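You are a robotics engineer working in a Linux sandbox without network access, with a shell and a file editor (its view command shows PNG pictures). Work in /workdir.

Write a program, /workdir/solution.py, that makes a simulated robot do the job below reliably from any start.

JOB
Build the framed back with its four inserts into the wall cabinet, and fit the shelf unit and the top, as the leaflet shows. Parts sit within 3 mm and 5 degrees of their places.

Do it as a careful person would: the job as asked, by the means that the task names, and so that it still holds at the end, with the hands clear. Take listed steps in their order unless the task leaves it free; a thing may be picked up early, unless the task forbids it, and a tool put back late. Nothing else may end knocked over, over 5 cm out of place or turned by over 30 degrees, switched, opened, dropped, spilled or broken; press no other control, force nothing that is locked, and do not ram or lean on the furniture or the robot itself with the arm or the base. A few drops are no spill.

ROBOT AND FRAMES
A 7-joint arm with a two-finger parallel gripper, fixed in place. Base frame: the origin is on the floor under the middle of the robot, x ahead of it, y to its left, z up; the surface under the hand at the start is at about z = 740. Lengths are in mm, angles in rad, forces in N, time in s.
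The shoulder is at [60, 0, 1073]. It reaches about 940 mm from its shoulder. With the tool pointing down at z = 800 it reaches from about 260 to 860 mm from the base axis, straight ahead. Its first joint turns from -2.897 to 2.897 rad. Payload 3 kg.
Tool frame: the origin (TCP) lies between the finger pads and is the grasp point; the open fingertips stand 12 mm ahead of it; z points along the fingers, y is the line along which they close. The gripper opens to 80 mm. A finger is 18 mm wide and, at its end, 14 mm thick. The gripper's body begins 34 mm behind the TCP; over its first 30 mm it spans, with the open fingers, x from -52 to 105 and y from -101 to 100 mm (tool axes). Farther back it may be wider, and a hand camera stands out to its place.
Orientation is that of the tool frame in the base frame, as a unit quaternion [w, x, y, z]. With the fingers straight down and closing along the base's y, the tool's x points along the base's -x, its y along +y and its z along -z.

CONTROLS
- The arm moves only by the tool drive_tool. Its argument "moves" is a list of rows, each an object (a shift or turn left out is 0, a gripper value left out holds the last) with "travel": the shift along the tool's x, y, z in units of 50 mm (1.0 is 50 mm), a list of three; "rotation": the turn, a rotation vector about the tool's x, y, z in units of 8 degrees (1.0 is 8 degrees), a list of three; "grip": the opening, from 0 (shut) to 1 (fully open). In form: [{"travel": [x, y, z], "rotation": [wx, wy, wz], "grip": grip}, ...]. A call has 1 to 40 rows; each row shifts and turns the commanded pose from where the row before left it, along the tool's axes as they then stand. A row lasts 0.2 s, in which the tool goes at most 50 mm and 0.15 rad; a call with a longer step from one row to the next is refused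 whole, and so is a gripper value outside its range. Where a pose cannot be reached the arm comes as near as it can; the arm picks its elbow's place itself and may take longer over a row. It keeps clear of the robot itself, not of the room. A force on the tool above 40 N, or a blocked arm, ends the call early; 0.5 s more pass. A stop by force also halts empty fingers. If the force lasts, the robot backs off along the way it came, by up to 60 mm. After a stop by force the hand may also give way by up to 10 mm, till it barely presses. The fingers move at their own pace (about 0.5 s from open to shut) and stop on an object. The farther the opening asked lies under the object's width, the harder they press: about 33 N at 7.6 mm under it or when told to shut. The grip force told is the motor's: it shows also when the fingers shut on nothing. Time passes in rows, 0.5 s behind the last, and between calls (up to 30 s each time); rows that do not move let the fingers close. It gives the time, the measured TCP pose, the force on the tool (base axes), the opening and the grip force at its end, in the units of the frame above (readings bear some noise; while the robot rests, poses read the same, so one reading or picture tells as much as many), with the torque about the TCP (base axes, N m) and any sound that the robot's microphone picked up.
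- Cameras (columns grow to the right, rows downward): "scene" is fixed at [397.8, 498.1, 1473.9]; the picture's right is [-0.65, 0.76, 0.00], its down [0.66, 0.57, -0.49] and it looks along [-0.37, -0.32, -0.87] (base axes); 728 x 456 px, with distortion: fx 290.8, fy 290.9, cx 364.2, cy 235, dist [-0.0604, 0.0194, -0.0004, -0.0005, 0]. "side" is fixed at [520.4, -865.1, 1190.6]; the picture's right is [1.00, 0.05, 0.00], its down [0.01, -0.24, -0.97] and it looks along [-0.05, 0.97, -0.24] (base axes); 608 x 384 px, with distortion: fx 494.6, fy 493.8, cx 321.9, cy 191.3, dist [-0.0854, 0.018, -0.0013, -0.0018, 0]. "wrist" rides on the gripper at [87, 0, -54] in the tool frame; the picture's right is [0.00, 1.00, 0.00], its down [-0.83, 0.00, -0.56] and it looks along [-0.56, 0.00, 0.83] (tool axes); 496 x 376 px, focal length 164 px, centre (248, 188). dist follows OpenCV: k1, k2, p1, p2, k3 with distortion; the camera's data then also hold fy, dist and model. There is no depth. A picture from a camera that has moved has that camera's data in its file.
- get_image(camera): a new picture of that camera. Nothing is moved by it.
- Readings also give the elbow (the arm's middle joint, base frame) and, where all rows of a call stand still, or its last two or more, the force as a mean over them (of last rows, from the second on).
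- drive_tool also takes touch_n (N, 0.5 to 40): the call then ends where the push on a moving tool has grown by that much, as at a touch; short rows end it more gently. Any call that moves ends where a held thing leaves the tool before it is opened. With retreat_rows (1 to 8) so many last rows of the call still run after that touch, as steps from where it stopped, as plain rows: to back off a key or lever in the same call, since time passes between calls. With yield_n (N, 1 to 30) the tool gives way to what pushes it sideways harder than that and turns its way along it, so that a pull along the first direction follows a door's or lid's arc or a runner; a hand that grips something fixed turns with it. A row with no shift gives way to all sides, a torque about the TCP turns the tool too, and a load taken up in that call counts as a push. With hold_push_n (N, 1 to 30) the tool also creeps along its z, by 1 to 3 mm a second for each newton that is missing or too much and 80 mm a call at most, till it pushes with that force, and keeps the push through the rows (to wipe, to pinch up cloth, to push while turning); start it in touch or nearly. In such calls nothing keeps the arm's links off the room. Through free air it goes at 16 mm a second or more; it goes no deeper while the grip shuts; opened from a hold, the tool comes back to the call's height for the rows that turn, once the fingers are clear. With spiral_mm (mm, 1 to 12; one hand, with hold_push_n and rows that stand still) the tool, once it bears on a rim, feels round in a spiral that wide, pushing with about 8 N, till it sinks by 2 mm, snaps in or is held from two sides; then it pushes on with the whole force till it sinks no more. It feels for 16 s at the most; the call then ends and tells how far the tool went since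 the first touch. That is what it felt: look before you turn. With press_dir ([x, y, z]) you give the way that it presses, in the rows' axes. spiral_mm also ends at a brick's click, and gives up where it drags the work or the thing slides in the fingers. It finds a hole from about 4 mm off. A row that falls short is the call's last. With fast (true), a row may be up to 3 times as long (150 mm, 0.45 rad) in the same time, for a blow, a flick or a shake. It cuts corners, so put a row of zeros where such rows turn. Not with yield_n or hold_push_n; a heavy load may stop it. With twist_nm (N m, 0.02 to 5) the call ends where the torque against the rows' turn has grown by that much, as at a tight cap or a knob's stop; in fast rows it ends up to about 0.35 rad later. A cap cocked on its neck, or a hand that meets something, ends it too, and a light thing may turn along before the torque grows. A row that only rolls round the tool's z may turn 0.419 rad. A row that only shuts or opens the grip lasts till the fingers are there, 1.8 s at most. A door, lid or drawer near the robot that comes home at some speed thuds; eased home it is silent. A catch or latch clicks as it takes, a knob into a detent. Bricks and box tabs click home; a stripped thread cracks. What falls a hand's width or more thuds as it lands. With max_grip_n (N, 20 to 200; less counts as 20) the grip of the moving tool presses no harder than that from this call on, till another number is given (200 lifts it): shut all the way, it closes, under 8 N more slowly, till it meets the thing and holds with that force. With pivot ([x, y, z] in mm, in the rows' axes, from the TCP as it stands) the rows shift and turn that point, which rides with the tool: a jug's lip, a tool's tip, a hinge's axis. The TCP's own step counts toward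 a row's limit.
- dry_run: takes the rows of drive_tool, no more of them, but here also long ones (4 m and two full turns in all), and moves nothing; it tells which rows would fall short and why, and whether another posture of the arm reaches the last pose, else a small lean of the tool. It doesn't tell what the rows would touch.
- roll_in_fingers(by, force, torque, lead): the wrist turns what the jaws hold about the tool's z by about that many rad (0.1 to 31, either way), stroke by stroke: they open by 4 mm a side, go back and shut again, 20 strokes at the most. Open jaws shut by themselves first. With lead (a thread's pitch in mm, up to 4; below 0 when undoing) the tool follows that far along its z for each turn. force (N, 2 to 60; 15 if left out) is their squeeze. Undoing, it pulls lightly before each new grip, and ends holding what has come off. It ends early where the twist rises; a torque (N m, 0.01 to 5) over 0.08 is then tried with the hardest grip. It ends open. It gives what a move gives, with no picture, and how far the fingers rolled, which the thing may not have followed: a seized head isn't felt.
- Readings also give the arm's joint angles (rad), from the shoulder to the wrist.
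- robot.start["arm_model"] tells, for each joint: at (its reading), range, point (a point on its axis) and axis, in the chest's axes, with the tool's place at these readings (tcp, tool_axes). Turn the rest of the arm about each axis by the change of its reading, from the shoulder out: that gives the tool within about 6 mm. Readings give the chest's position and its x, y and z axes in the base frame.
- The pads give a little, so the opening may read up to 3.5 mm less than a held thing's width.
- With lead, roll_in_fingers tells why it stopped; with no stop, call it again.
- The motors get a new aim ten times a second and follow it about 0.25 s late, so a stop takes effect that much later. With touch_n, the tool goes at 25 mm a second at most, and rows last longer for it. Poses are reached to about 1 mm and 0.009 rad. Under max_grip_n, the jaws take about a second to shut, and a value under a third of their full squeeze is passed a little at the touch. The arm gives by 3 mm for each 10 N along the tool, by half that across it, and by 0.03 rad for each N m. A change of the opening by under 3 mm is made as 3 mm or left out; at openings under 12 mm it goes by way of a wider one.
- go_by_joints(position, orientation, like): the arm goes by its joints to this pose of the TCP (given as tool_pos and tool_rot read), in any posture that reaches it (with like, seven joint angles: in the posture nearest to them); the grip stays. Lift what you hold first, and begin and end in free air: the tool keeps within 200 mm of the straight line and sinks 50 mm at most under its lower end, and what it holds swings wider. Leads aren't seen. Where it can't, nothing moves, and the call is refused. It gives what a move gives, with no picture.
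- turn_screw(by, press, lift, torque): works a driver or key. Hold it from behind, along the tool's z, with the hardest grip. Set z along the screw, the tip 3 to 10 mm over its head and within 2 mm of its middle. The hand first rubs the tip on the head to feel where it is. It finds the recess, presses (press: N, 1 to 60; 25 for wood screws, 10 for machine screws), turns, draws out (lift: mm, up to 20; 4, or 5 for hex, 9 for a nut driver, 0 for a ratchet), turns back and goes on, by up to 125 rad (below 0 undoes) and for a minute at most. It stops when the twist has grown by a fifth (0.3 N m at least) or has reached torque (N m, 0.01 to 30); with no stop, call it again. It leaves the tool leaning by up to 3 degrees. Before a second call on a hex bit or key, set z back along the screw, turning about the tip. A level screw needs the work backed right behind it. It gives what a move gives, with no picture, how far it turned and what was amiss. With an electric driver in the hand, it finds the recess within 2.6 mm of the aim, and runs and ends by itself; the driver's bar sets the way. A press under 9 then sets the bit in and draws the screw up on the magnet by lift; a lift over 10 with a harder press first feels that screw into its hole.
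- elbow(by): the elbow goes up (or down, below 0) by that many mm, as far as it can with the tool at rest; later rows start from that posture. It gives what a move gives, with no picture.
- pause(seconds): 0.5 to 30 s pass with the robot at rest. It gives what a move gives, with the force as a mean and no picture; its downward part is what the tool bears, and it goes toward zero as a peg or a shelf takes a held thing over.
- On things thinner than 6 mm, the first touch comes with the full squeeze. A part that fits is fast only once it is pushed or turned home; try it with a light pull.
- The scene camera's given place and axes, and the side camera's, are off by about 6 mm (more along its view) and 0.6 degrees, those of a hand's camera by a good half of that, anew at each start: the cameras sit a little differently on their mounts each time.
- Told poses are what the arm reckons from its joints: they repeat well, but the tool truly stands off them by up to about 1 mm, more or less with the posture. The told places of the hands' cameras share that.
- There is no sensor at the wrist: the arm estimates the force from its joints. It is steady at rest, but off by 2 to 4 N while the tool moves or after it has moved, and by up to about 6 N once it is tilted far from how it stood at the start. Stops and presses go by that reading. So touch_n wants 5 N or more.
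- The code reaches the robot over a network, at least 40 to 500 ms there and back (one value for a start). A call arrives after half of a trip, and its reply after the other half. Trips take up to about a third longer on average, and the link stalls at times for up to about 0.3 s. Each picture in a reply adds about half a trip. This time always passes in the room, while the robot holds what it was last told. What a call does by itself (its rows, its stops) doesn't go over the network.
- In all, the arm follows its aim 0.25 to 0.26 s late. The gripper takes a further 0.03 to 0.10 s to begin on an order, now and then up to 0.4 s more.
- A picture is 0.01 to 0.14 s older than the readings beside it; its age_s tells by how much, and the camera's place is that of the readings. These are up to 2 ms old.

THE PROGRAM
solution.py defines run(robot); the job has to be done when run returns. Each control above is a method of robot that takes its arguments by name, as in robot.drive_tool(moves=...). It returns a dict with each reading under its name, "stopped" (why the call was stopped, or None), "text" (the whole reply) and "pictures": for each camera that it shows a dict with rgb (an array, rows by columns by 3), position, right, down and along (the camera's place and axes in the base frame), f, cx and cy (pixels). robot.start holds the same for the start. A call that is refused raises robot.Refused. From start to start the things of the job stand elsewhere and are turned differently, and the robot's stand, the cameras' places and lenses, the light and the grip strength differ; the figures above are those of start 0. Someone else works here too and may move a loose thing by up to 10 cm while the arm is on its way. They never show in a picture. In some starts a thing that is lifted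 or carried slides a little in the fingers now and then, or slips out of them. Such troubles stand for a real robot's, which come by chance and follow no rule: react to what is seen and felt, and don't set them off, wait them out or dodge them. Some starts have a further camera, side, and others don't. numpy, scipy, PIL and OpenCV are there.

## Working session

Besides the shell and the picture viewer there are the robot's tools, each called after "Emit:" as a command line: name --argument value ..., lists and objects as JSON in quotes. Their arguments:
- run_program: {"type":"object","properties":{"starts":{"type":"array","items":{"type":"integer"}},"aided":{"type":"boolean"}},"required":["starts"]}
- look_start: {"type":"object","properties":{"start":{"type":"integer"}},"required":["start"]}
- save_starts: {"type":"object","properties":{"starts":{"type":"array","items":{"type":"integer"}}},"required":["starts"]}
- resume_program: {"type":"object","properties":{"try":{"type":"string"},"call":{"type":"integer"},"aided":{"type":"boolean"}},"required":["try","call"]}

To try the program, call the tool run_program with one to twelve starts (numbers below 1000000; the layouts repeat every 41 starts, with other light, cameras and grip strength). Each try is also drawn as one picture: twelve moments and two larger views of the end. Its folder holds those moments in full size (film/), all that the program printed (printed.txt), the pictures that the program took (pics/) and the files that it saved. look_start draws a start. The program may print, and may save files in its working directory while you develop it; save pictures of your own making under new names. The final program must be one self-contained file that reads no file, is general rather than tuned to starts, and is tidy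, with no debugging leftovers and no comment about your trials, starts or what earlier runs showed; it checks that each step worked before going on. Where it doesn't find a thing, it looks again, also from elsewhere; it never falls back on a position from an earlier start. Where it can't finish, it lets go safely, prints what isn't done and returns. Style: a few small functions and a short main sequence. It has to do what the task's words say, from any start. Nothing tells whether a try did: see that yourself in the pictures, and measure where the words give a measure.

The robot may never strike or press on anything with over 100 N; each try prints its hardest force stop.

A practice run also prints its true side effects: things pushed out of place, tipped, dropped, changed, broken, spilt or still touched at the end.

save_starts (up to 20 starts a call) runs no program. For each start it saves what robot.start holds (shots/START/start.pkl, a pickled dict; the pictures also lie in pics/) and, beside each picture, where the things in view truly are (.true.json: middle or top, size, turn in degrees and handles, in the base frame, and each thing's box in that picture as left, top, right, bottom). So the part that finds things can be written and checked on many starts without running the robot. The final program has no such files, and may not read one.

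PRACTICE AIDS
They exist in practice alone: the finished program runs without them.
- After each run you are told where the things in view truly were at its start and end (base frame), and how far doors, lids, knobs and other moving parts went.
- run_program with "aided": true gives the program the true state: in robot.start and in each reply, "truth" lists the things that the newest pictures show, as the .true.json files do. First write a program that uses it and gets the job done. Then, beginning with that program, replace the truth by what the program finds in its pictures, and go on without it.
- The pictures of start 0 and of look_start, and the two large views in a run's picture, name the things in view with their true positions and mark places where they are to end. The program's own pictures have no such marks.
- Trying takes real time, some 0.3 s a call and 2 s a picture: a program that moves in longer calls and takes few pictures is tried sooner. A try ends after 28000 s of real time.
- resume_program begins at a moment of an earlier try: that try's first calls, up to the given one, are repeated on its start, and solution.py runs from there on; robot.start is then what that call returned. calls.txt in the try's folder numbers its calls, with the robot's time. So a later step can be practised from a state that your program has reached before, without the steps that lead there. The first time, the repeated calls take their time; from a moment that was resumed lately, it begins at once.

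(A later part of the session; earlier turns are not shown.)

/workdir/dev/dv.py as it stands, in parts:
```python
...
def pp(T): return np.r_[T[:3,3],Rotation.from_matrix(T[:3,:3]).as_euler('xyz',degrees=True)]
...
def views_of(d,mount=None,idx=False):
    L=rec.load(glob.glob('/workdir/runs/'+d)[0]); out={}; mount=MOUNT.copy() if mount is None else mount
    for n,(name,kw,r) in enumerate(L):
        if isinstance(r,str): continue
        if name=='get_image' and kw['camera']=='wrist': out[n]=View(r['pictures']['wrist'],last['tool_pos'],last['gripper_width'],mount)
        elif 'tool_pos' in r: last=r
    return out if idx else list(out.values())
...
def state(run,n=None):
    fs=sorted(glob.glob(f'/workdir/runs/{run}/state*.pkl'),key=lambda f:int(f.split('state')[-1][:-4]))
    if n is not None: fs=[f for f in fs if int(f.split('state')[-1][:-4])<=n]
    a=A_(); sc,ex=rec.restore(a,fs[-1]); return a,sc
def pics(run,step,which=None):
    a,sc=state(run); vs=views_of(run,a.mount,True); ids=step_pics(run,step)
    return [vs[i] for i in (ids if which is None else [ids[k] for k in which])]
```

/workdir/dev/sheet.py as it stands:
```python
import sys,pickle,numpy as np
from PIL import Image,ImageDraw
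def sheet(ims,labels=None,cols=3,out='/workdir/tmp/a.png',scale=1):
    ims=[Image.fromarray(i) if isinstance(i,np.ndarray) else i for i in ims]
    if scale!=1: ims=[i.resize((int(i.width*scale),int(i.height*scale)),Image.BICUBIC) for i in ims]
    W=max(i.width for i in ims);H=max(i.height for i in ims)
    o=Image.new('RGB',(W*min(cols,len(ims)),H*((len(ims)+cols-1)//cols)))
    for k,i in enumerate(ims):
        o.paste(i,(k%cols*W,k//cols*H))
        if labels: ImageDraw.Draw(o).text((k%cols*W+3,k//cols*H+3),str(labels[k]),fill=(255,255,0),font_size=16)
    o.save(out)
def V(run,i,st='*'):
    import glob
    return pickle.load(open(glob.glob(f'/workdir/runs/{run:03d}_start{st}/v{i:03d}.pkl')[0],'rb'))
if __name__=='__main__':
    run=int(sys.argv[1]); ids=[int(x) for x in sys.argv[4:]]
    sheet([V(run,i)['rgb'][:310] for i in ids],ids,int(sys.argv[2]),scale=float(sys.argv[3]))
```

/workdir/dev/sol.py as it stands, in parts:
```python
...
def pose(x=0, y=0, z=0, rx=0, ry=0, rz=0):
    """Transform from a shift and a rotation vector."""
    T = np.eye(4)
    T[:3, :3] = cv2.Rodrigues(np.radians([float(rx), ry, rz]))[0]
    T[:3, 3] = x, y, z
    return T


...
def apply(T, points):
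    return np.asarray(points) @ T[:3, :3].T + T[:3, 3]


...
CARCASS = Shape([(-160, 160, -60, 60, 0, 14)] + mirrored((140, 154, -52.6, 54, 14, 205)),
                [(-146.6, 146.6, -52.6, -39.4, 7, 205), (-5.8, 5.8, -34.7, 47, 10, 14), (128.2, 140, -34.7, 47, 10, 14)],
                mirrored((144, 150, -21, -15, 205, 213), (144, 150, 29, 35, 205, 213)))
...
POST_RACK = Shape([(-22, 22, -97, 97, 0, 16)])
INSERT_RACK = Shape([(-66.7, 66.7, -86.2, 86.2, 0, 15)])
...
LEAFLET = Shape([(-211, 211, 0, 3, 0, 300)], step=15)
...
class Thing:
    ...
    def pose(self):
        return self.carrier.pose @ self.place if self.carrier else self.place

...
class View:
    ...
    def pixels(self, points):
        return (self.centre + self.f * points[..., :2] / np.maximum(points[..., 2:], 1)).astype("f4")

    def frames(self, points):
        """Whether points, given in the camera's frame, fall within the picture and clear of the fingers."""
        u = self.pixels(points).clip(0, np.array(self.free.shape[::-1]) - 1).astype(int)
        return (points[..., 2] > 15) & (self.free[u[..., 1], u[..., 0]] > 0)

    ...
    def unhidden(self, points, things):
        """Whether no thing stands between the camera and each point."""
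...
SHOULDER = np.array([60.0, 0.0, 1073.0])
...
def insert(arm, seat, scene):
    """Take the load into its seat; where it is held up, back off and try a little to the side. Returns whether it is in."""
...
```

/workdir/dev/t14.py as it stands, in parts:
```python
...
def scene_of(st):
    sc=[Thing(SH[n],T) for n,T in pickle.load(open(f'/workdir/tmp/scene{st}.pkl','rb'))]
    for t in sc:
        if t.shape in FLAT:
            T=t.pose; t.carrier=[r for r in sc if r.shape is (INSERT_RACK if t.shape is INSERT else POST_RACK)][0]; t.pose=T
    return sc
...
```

View /workdir/runs/024_start86/film.png

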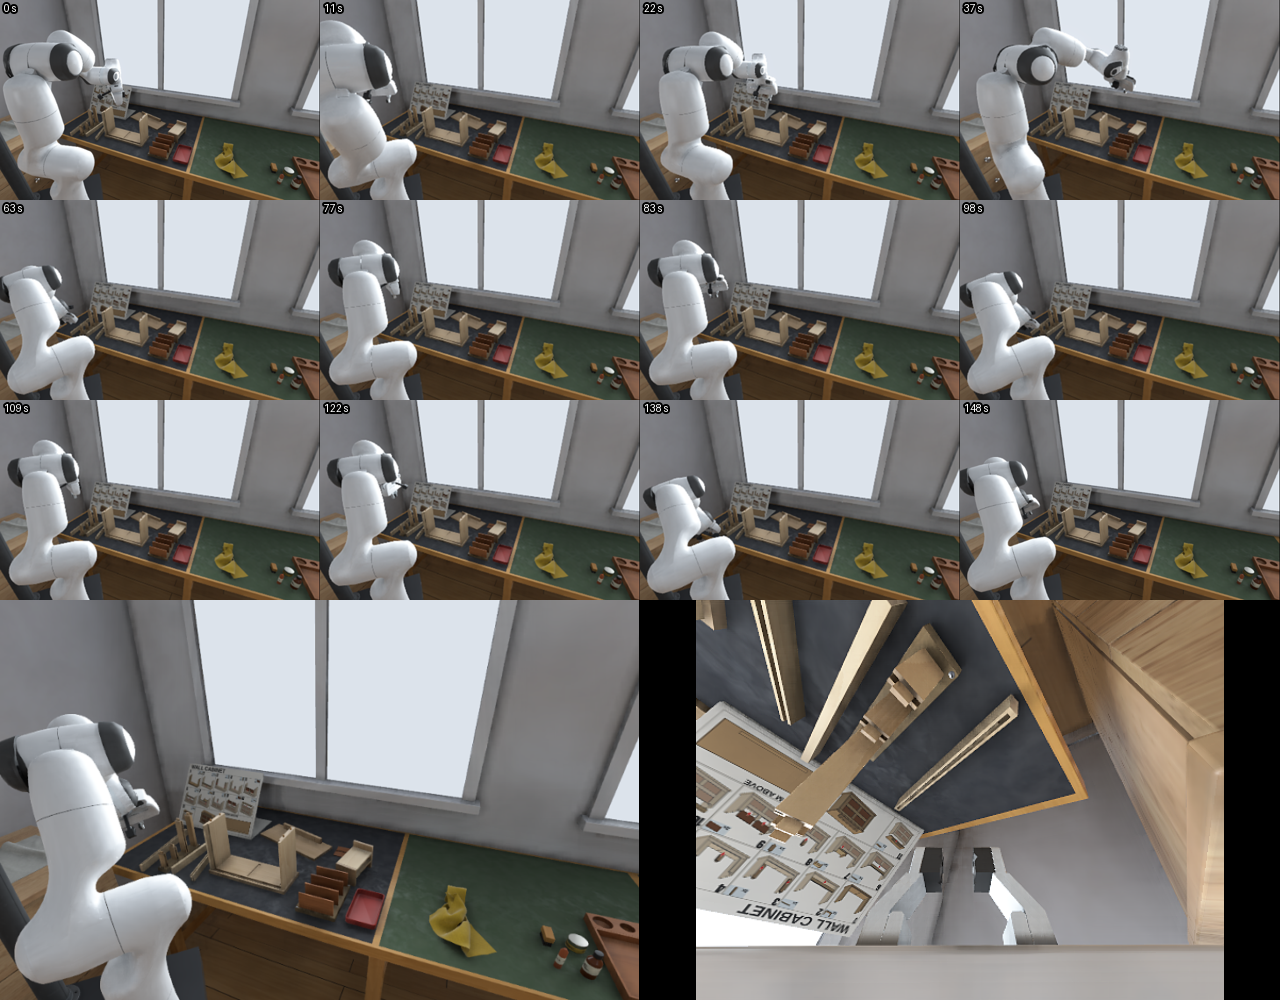

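View /workdir/runs/024_start46/film.png

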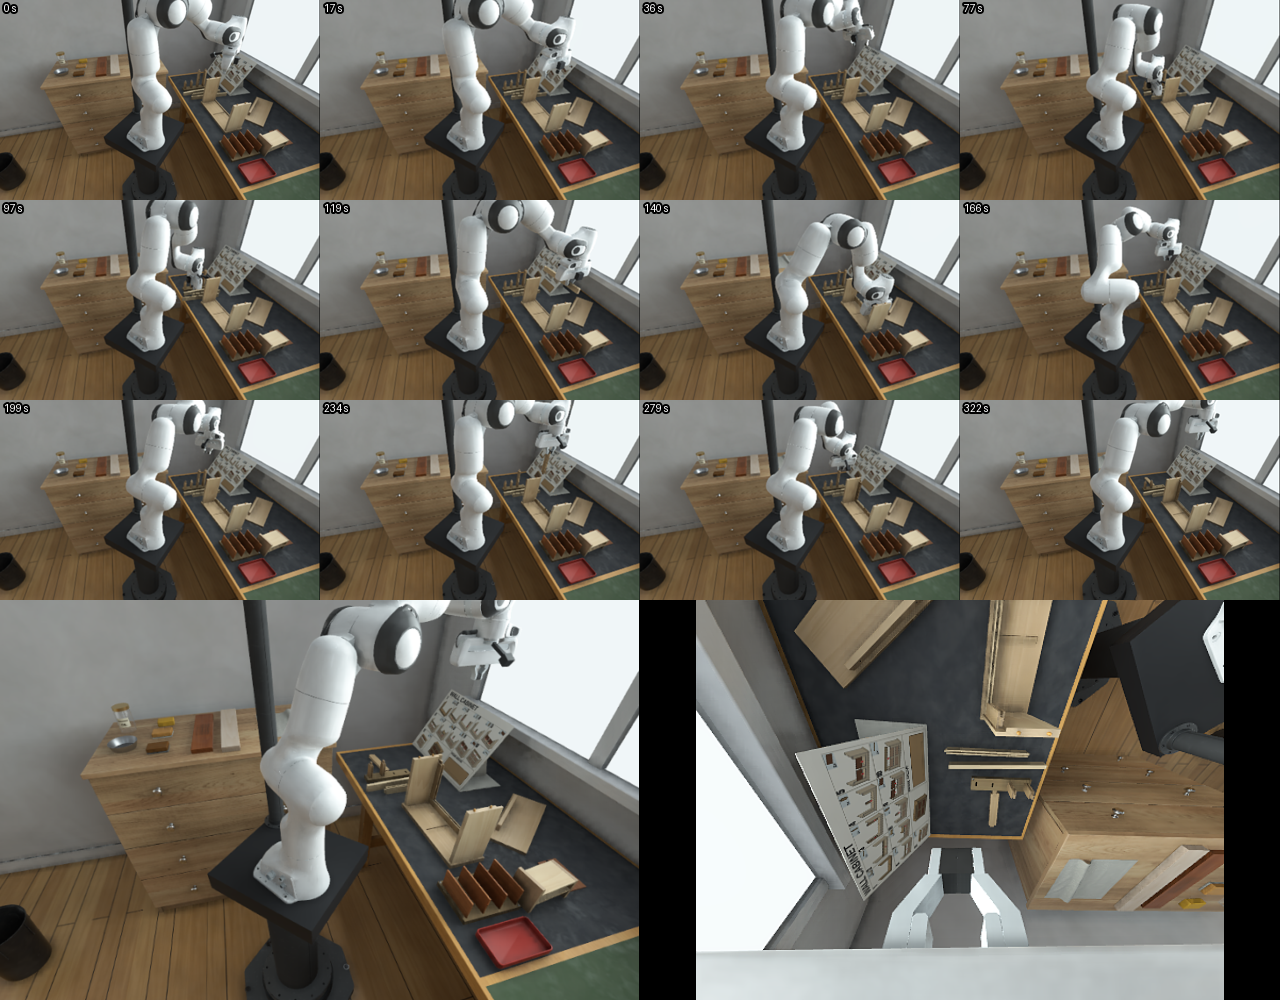

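```bash
cd /workdir; cat > dev/t34.py <<'E'
from dv import *
from t14 import scene_of
for st in range(40):
    if not os.path.exists(f'/workdir/tmp/scene{st}.pkl'): continue
    sc=scene_of(st); g=lambda s:[t for t in sc if t.shape is s][0]
    R=pose(*g(INSERT_RACK).pose[:3,3],rz=-45)
    f=lambda s:pp(inv(R)@g(s).pose)[[0,1,5]].round()
    print(st,pp(g(INSERT_RACK).pose)[[0,1,5]].round(),'post',f(POST_RACK),'leaf',f(LEAFLET),'carc',f(CARCASS),'robot',apply(inv(R),SHOULDER)[:2].round())
E
python dev/t34.py; cat > dev/t35.py <<'E'
from dv import *
ims=[]
for run in sys.argv[2:]:
    a,sc=state(run,30); vs=views_of(run,a.mount); g=lambda s:[t for t in sc if t.shape is s][0]
    R=pose(*g(INSERT_RACK).pose[:2,3],rz=-45); h=float(sys.argv[1])
    x,y=np.meshgrid(np.arange(-1500,300,2.),np.arange(700,-1100,-2.)); G=apply(R,np.dstack([x,y,np.full(x.shape,h)]))
    acc=0;W=1e-6
    for v in vs[:9]:
        p=apply(inv(v.camera),G); u=v.pixels(p); w=v.frames(p)*(300/norm(p,axis=2))**4
        acc=acc+w[...,None]*cv2.remap(v.image,u,None,cv2.INTER_LINEAR); W=W+w
    im=(acc/W[...,None]).clip(0,255).astype('u1')
    for k in range(0,900,50): im[k,::4]=255; im[::4,k]=255
    ims.append(im)
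sheet(ims,None,2)
E
python dev/t35.py 880 024_start86 024_start46 024_start112 024_start50
```

```text
0 [607.  79. 135.] post [-624.    8.    0.] leaf [-664.  286.   -5.] carc [-250.  -23.   -0.] robot [-330. -443.]
1 [535. 150. 135.] post [-624.    9.    0.] leaf [-663.  291.   -1.] carc [-262.  -29.    7.] robot [-230. -442.]
2 [712. 186. 135.] post [-624.    8.   -0.] leaf [-648.  313.   -8.] carc [-274.   25.   -2.] robot [-330. -593.]
3 [641.  45. -45.] post [-624.    8.    0.] leaf [-639.  298.    7.] carc [-270.   10.   -5.] robot [-379. -443.]
4 [571. 257. -45.] post [-624.    8.    0.] leaf [-648.  237.   -0.] carc [-294.   31.   -0.] robot [-180. -543.]
5 [500. 186. 135.] post [-624.    8.    0.] leaf [-662.  245.   -1.] carc [-273.   41. -179.] robot [-180. -443.]
6 [605. 221. 135.] post [-624.    8.    0.] leaf [-657.  293.   -6.] carc [-262.   15.  160.] robot [-229. -542.]
7 [642. 186. 135.] post [-625.    8.   -0.] leaf [-646.  265.   -2.] carc [-279.   34.    1.] robot [-280. -543.]
8 [571. 115. 135.] post [-625.    7.    0.] leaf [-631.  323.    5.] carc [-260.   -4.   -1.] robot [-280. -442.]
9 [535. 150. 135.] post [-625.    8.    0.] leaf [-625.  327.    6.] carc [-257.   41.    6.] robot [-230. -442.]
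10 [534. 151. -45.] post [-624.    8.    0.] leaf [-667.  269.   -2.] carc [-261.   41.   -5.] robot [-229. -442.]
11 [571. 186. 135.] post [-624.    8.   -0.] leaf [-658.  285.  -13.] carc [-255.  -52.  174.] robot [-230. -493.]
12 [535. 150. -45.] post [-624.    8.    0.] leaf [-653.  272.    1.] carc [-253.   26.    5.] robot [-230. -442.]
13 [748. 151. 135.] post [-624.    8.    0.] leaf [-577.  324.    2.] carc [-271.   45.   -1.] robot [-379. -593.]
14 [570. 258. -45.] post [-624.    6.    0.] leaf [-657.  265.   -4.] carc [-270.   -8.  155.] robot [-178. -543.]
15 [606.  80. 135.] post [-624.    8.    0.] leaf [-632.  330.   -4.] carc [-278.   41.    2.] robot [-329. -442.]
16 [500. 185. 135.] post [-624.    9.   -0.] leaf [-657.  298.   -3.] carc [-271.   51.    1.] robot [-180. -442.]
17 [643. 115. -45.] post [-625.    7.    0.] leaf [-635.  239.    0.] carc [-274.    8.   15.] robot [-330. -494.]
18 [570. 186. -45.] post [-624.    8.   -0.] leaf [-629.  306.    2.] carc [-246.   -3. -174.] robot [-229. -492.]
20 [712. 115. 135.] post [-625.    8.   -0.] leaf [-654.  297.   -5.] carc [-286.   22.  -17.] robot [-380. -543.]
21 [676. 221. 135.] post [-624.    8.    0.] leaf [-604.  310.    0.] carc [-266.   21.  -11.] robot [-279. -592.]
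22 [ 485. -272.  -90.] post [-435.  447.  -45.] leaf [-301.  626.  -45.] carc [-178.  210.  -49.] robot [-493. -108.]
23 [606. 150. 135.] post [-624.    8.    0.] leaf [-639.  248.    4.] carc [-256.   29.    3.] robot [-280. -493.]
24 [501. 257. 135.] post [-625.    8.    0.] leaf [-665.  266.   -4.] carc [-259.  -19.  175.] robot [-130. -494.]
25 [607.  80. -45.] post [-624.    8.    0.] leaf [-658.  261.    2.] carc [-253.   -3.  -10.] robot [-330. -443.]
26 [642. 116. 135.] post [-624.    6.    0.] leaf [-604.  305.   12.] carc [-273.  -12.   -9.] robot [-329. -494.]
29 [607. 150. 135.] post [-624.    9.   -0.] leaf [-646.  306.   -3.] carc [-254.  108.    4.] robot [-280. -493.]
30 [676. 151. 135.] post [-624.    7.    0.] leaf [-648.  270.    3.] carc [-269.   43. -177.] robot [-329. -543.]
31 [570. 185. 135.] post [-624.    9.    0.] leaf [-653.  253.    0.] carc [-280.   15.    4.] robot [-230. -492.]
32 [429. 187. -45.] post [-624.    8.    0.] leaf [-637.  308.    4.] carc [-272.   32.   -3.] robot [-129. -393.]
34 [641. 115. -45.] post [-624.    8.   -0.] leaf [-655.  273.   -1.] carc [-265.   27. -174.] robot [-330. -492.]
35 [748. 151. 135.] post [-626.    7.    0.] leaf [-649.  254.   -2.] carc [-271.  -22.    6.] robot [-380. -593.]
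36 [606. 221. 135.] post [-625.    8.    0.] leaf [-615.  348.   -1.] carc [-264.   35.    3.] robot [-230. -543.]
37 [384.  79.  90.] post [-435.  446.  -45.] leaf [-290.  645.  -48.] carc [-219.  209.  -58.] robot [-174. -285.]
38 [606.  80. 135.] post [-624.    7.   -0.] leaf [-615.  341.   -0.] carc [-273.   31.    1.] robot [-330. -443.]
39 [642. 116. 135.] post [-624.    8.    0.] leaf [-617.  245.    4.] carc [-280.   30.    2.] robot [-330. -493.]
```

View /workdir/tmp/a.png

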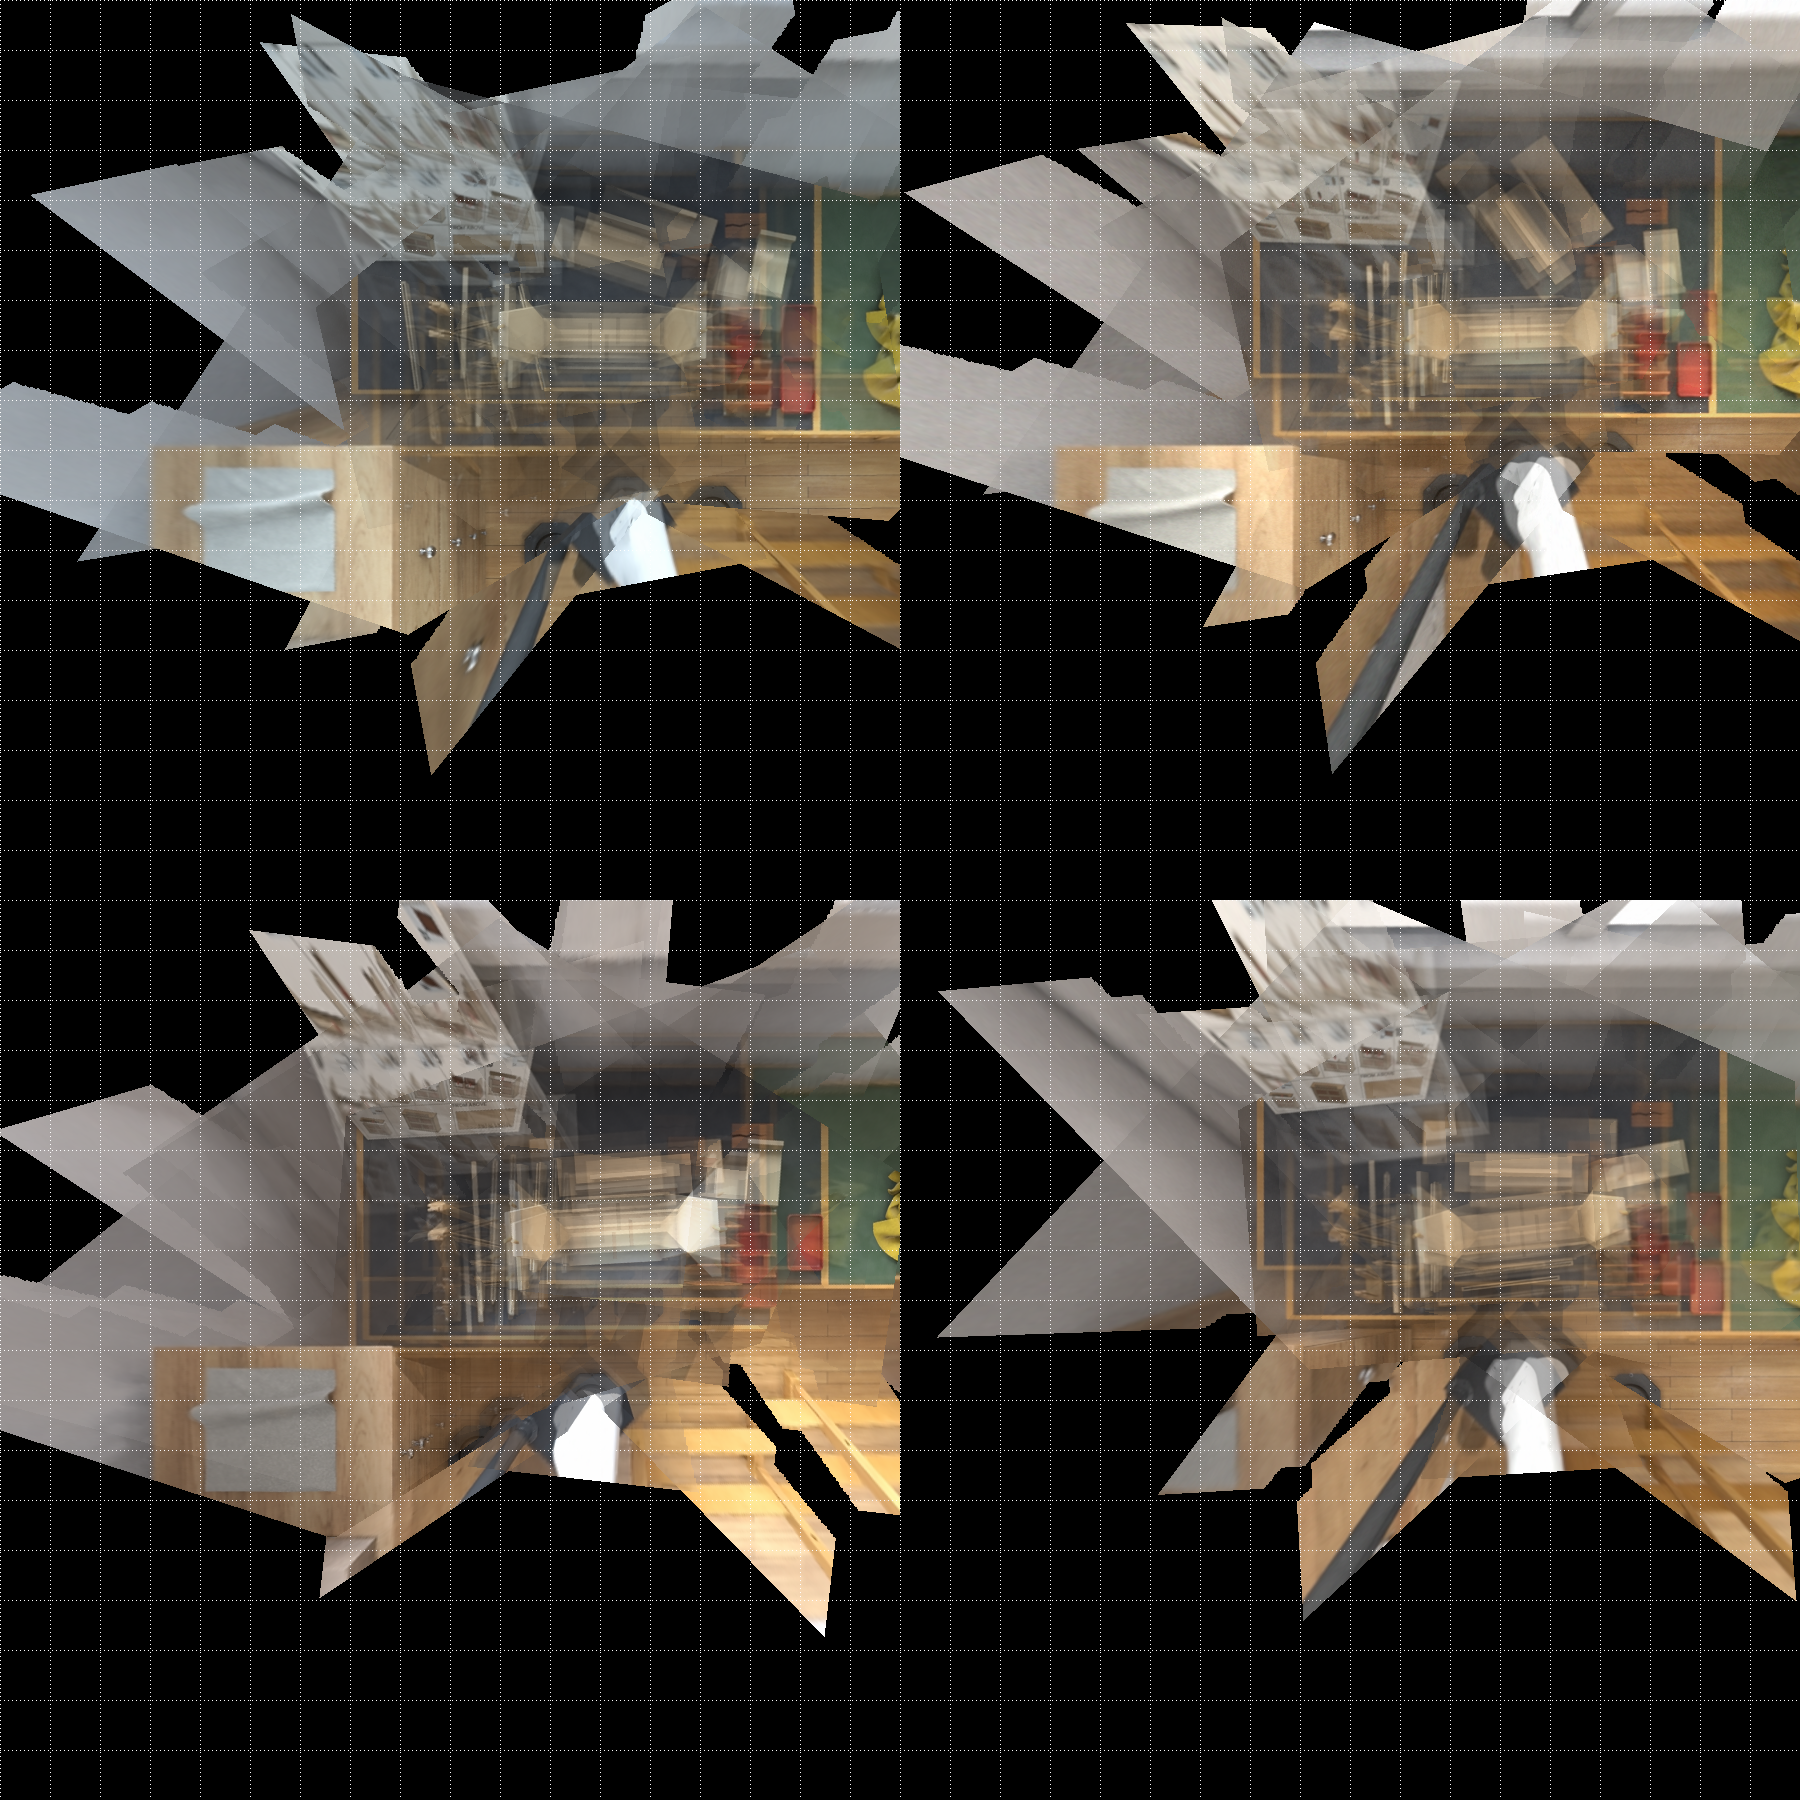

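```bash
cd /workdir; cat > dev/t35.py <<'E'
from dv import *
ims=[]
for run in sys.argv[2:]:
    a,sc=state(run,30); vs=views_of(run,a.mount); g=lambda s:[t for t in sc if t.shape is s][0]
    R=pose(*g(POST_RACK).pose[:2,3],rz=pp(g(POST_RACK).pose)[5]); h=float(sys.argv[1])
    x,y=np.meshgrid(np.arange(-400,1000,1.),np.arange(700,-300,-1.)); G=apply(R,np.dstack([x,y,np.full(x.shape,h)]))
    acc=0;W=1e-12
    for v in vs[:9]:
        p=apply(inv(v.camera),G); u=v.pixels(p); w=v.frames(p)*(300/norm(p,axis=2))**12*v.unhidden(G.reshape(-1,3)+(0,0,1),[sc[0]]).reshape(x.shape)
        acc=acc+w[...,None]*cv2.remap(v.image,u,None,cv2.INTER_LINEAR); W=W+w
    im=(acc/W[...,None]).clip(0,255).astype('u1')
    im[::100,::4]=255; im[::4,::100]=255
    ims.append(im)
sheet(ims,None,1)
E
python dev/t35.py 740 024_start86 024_start50; cp tmp/a.png tmp/b.png; cat > /tmp/v.py <<'E'
import sys; sys.path.insert(0,'/workdir/dev')
from dv import *
vs=pics('024_start43',12,[2,3])+pics('024_start59',12,[2,3])+pics('022_start3',12,[3,4])
sheet([v.image.clip(0,255).astype('u1') for v in vs],None,2)
E
python /tmp/v.py
```

```text
(no output)
```

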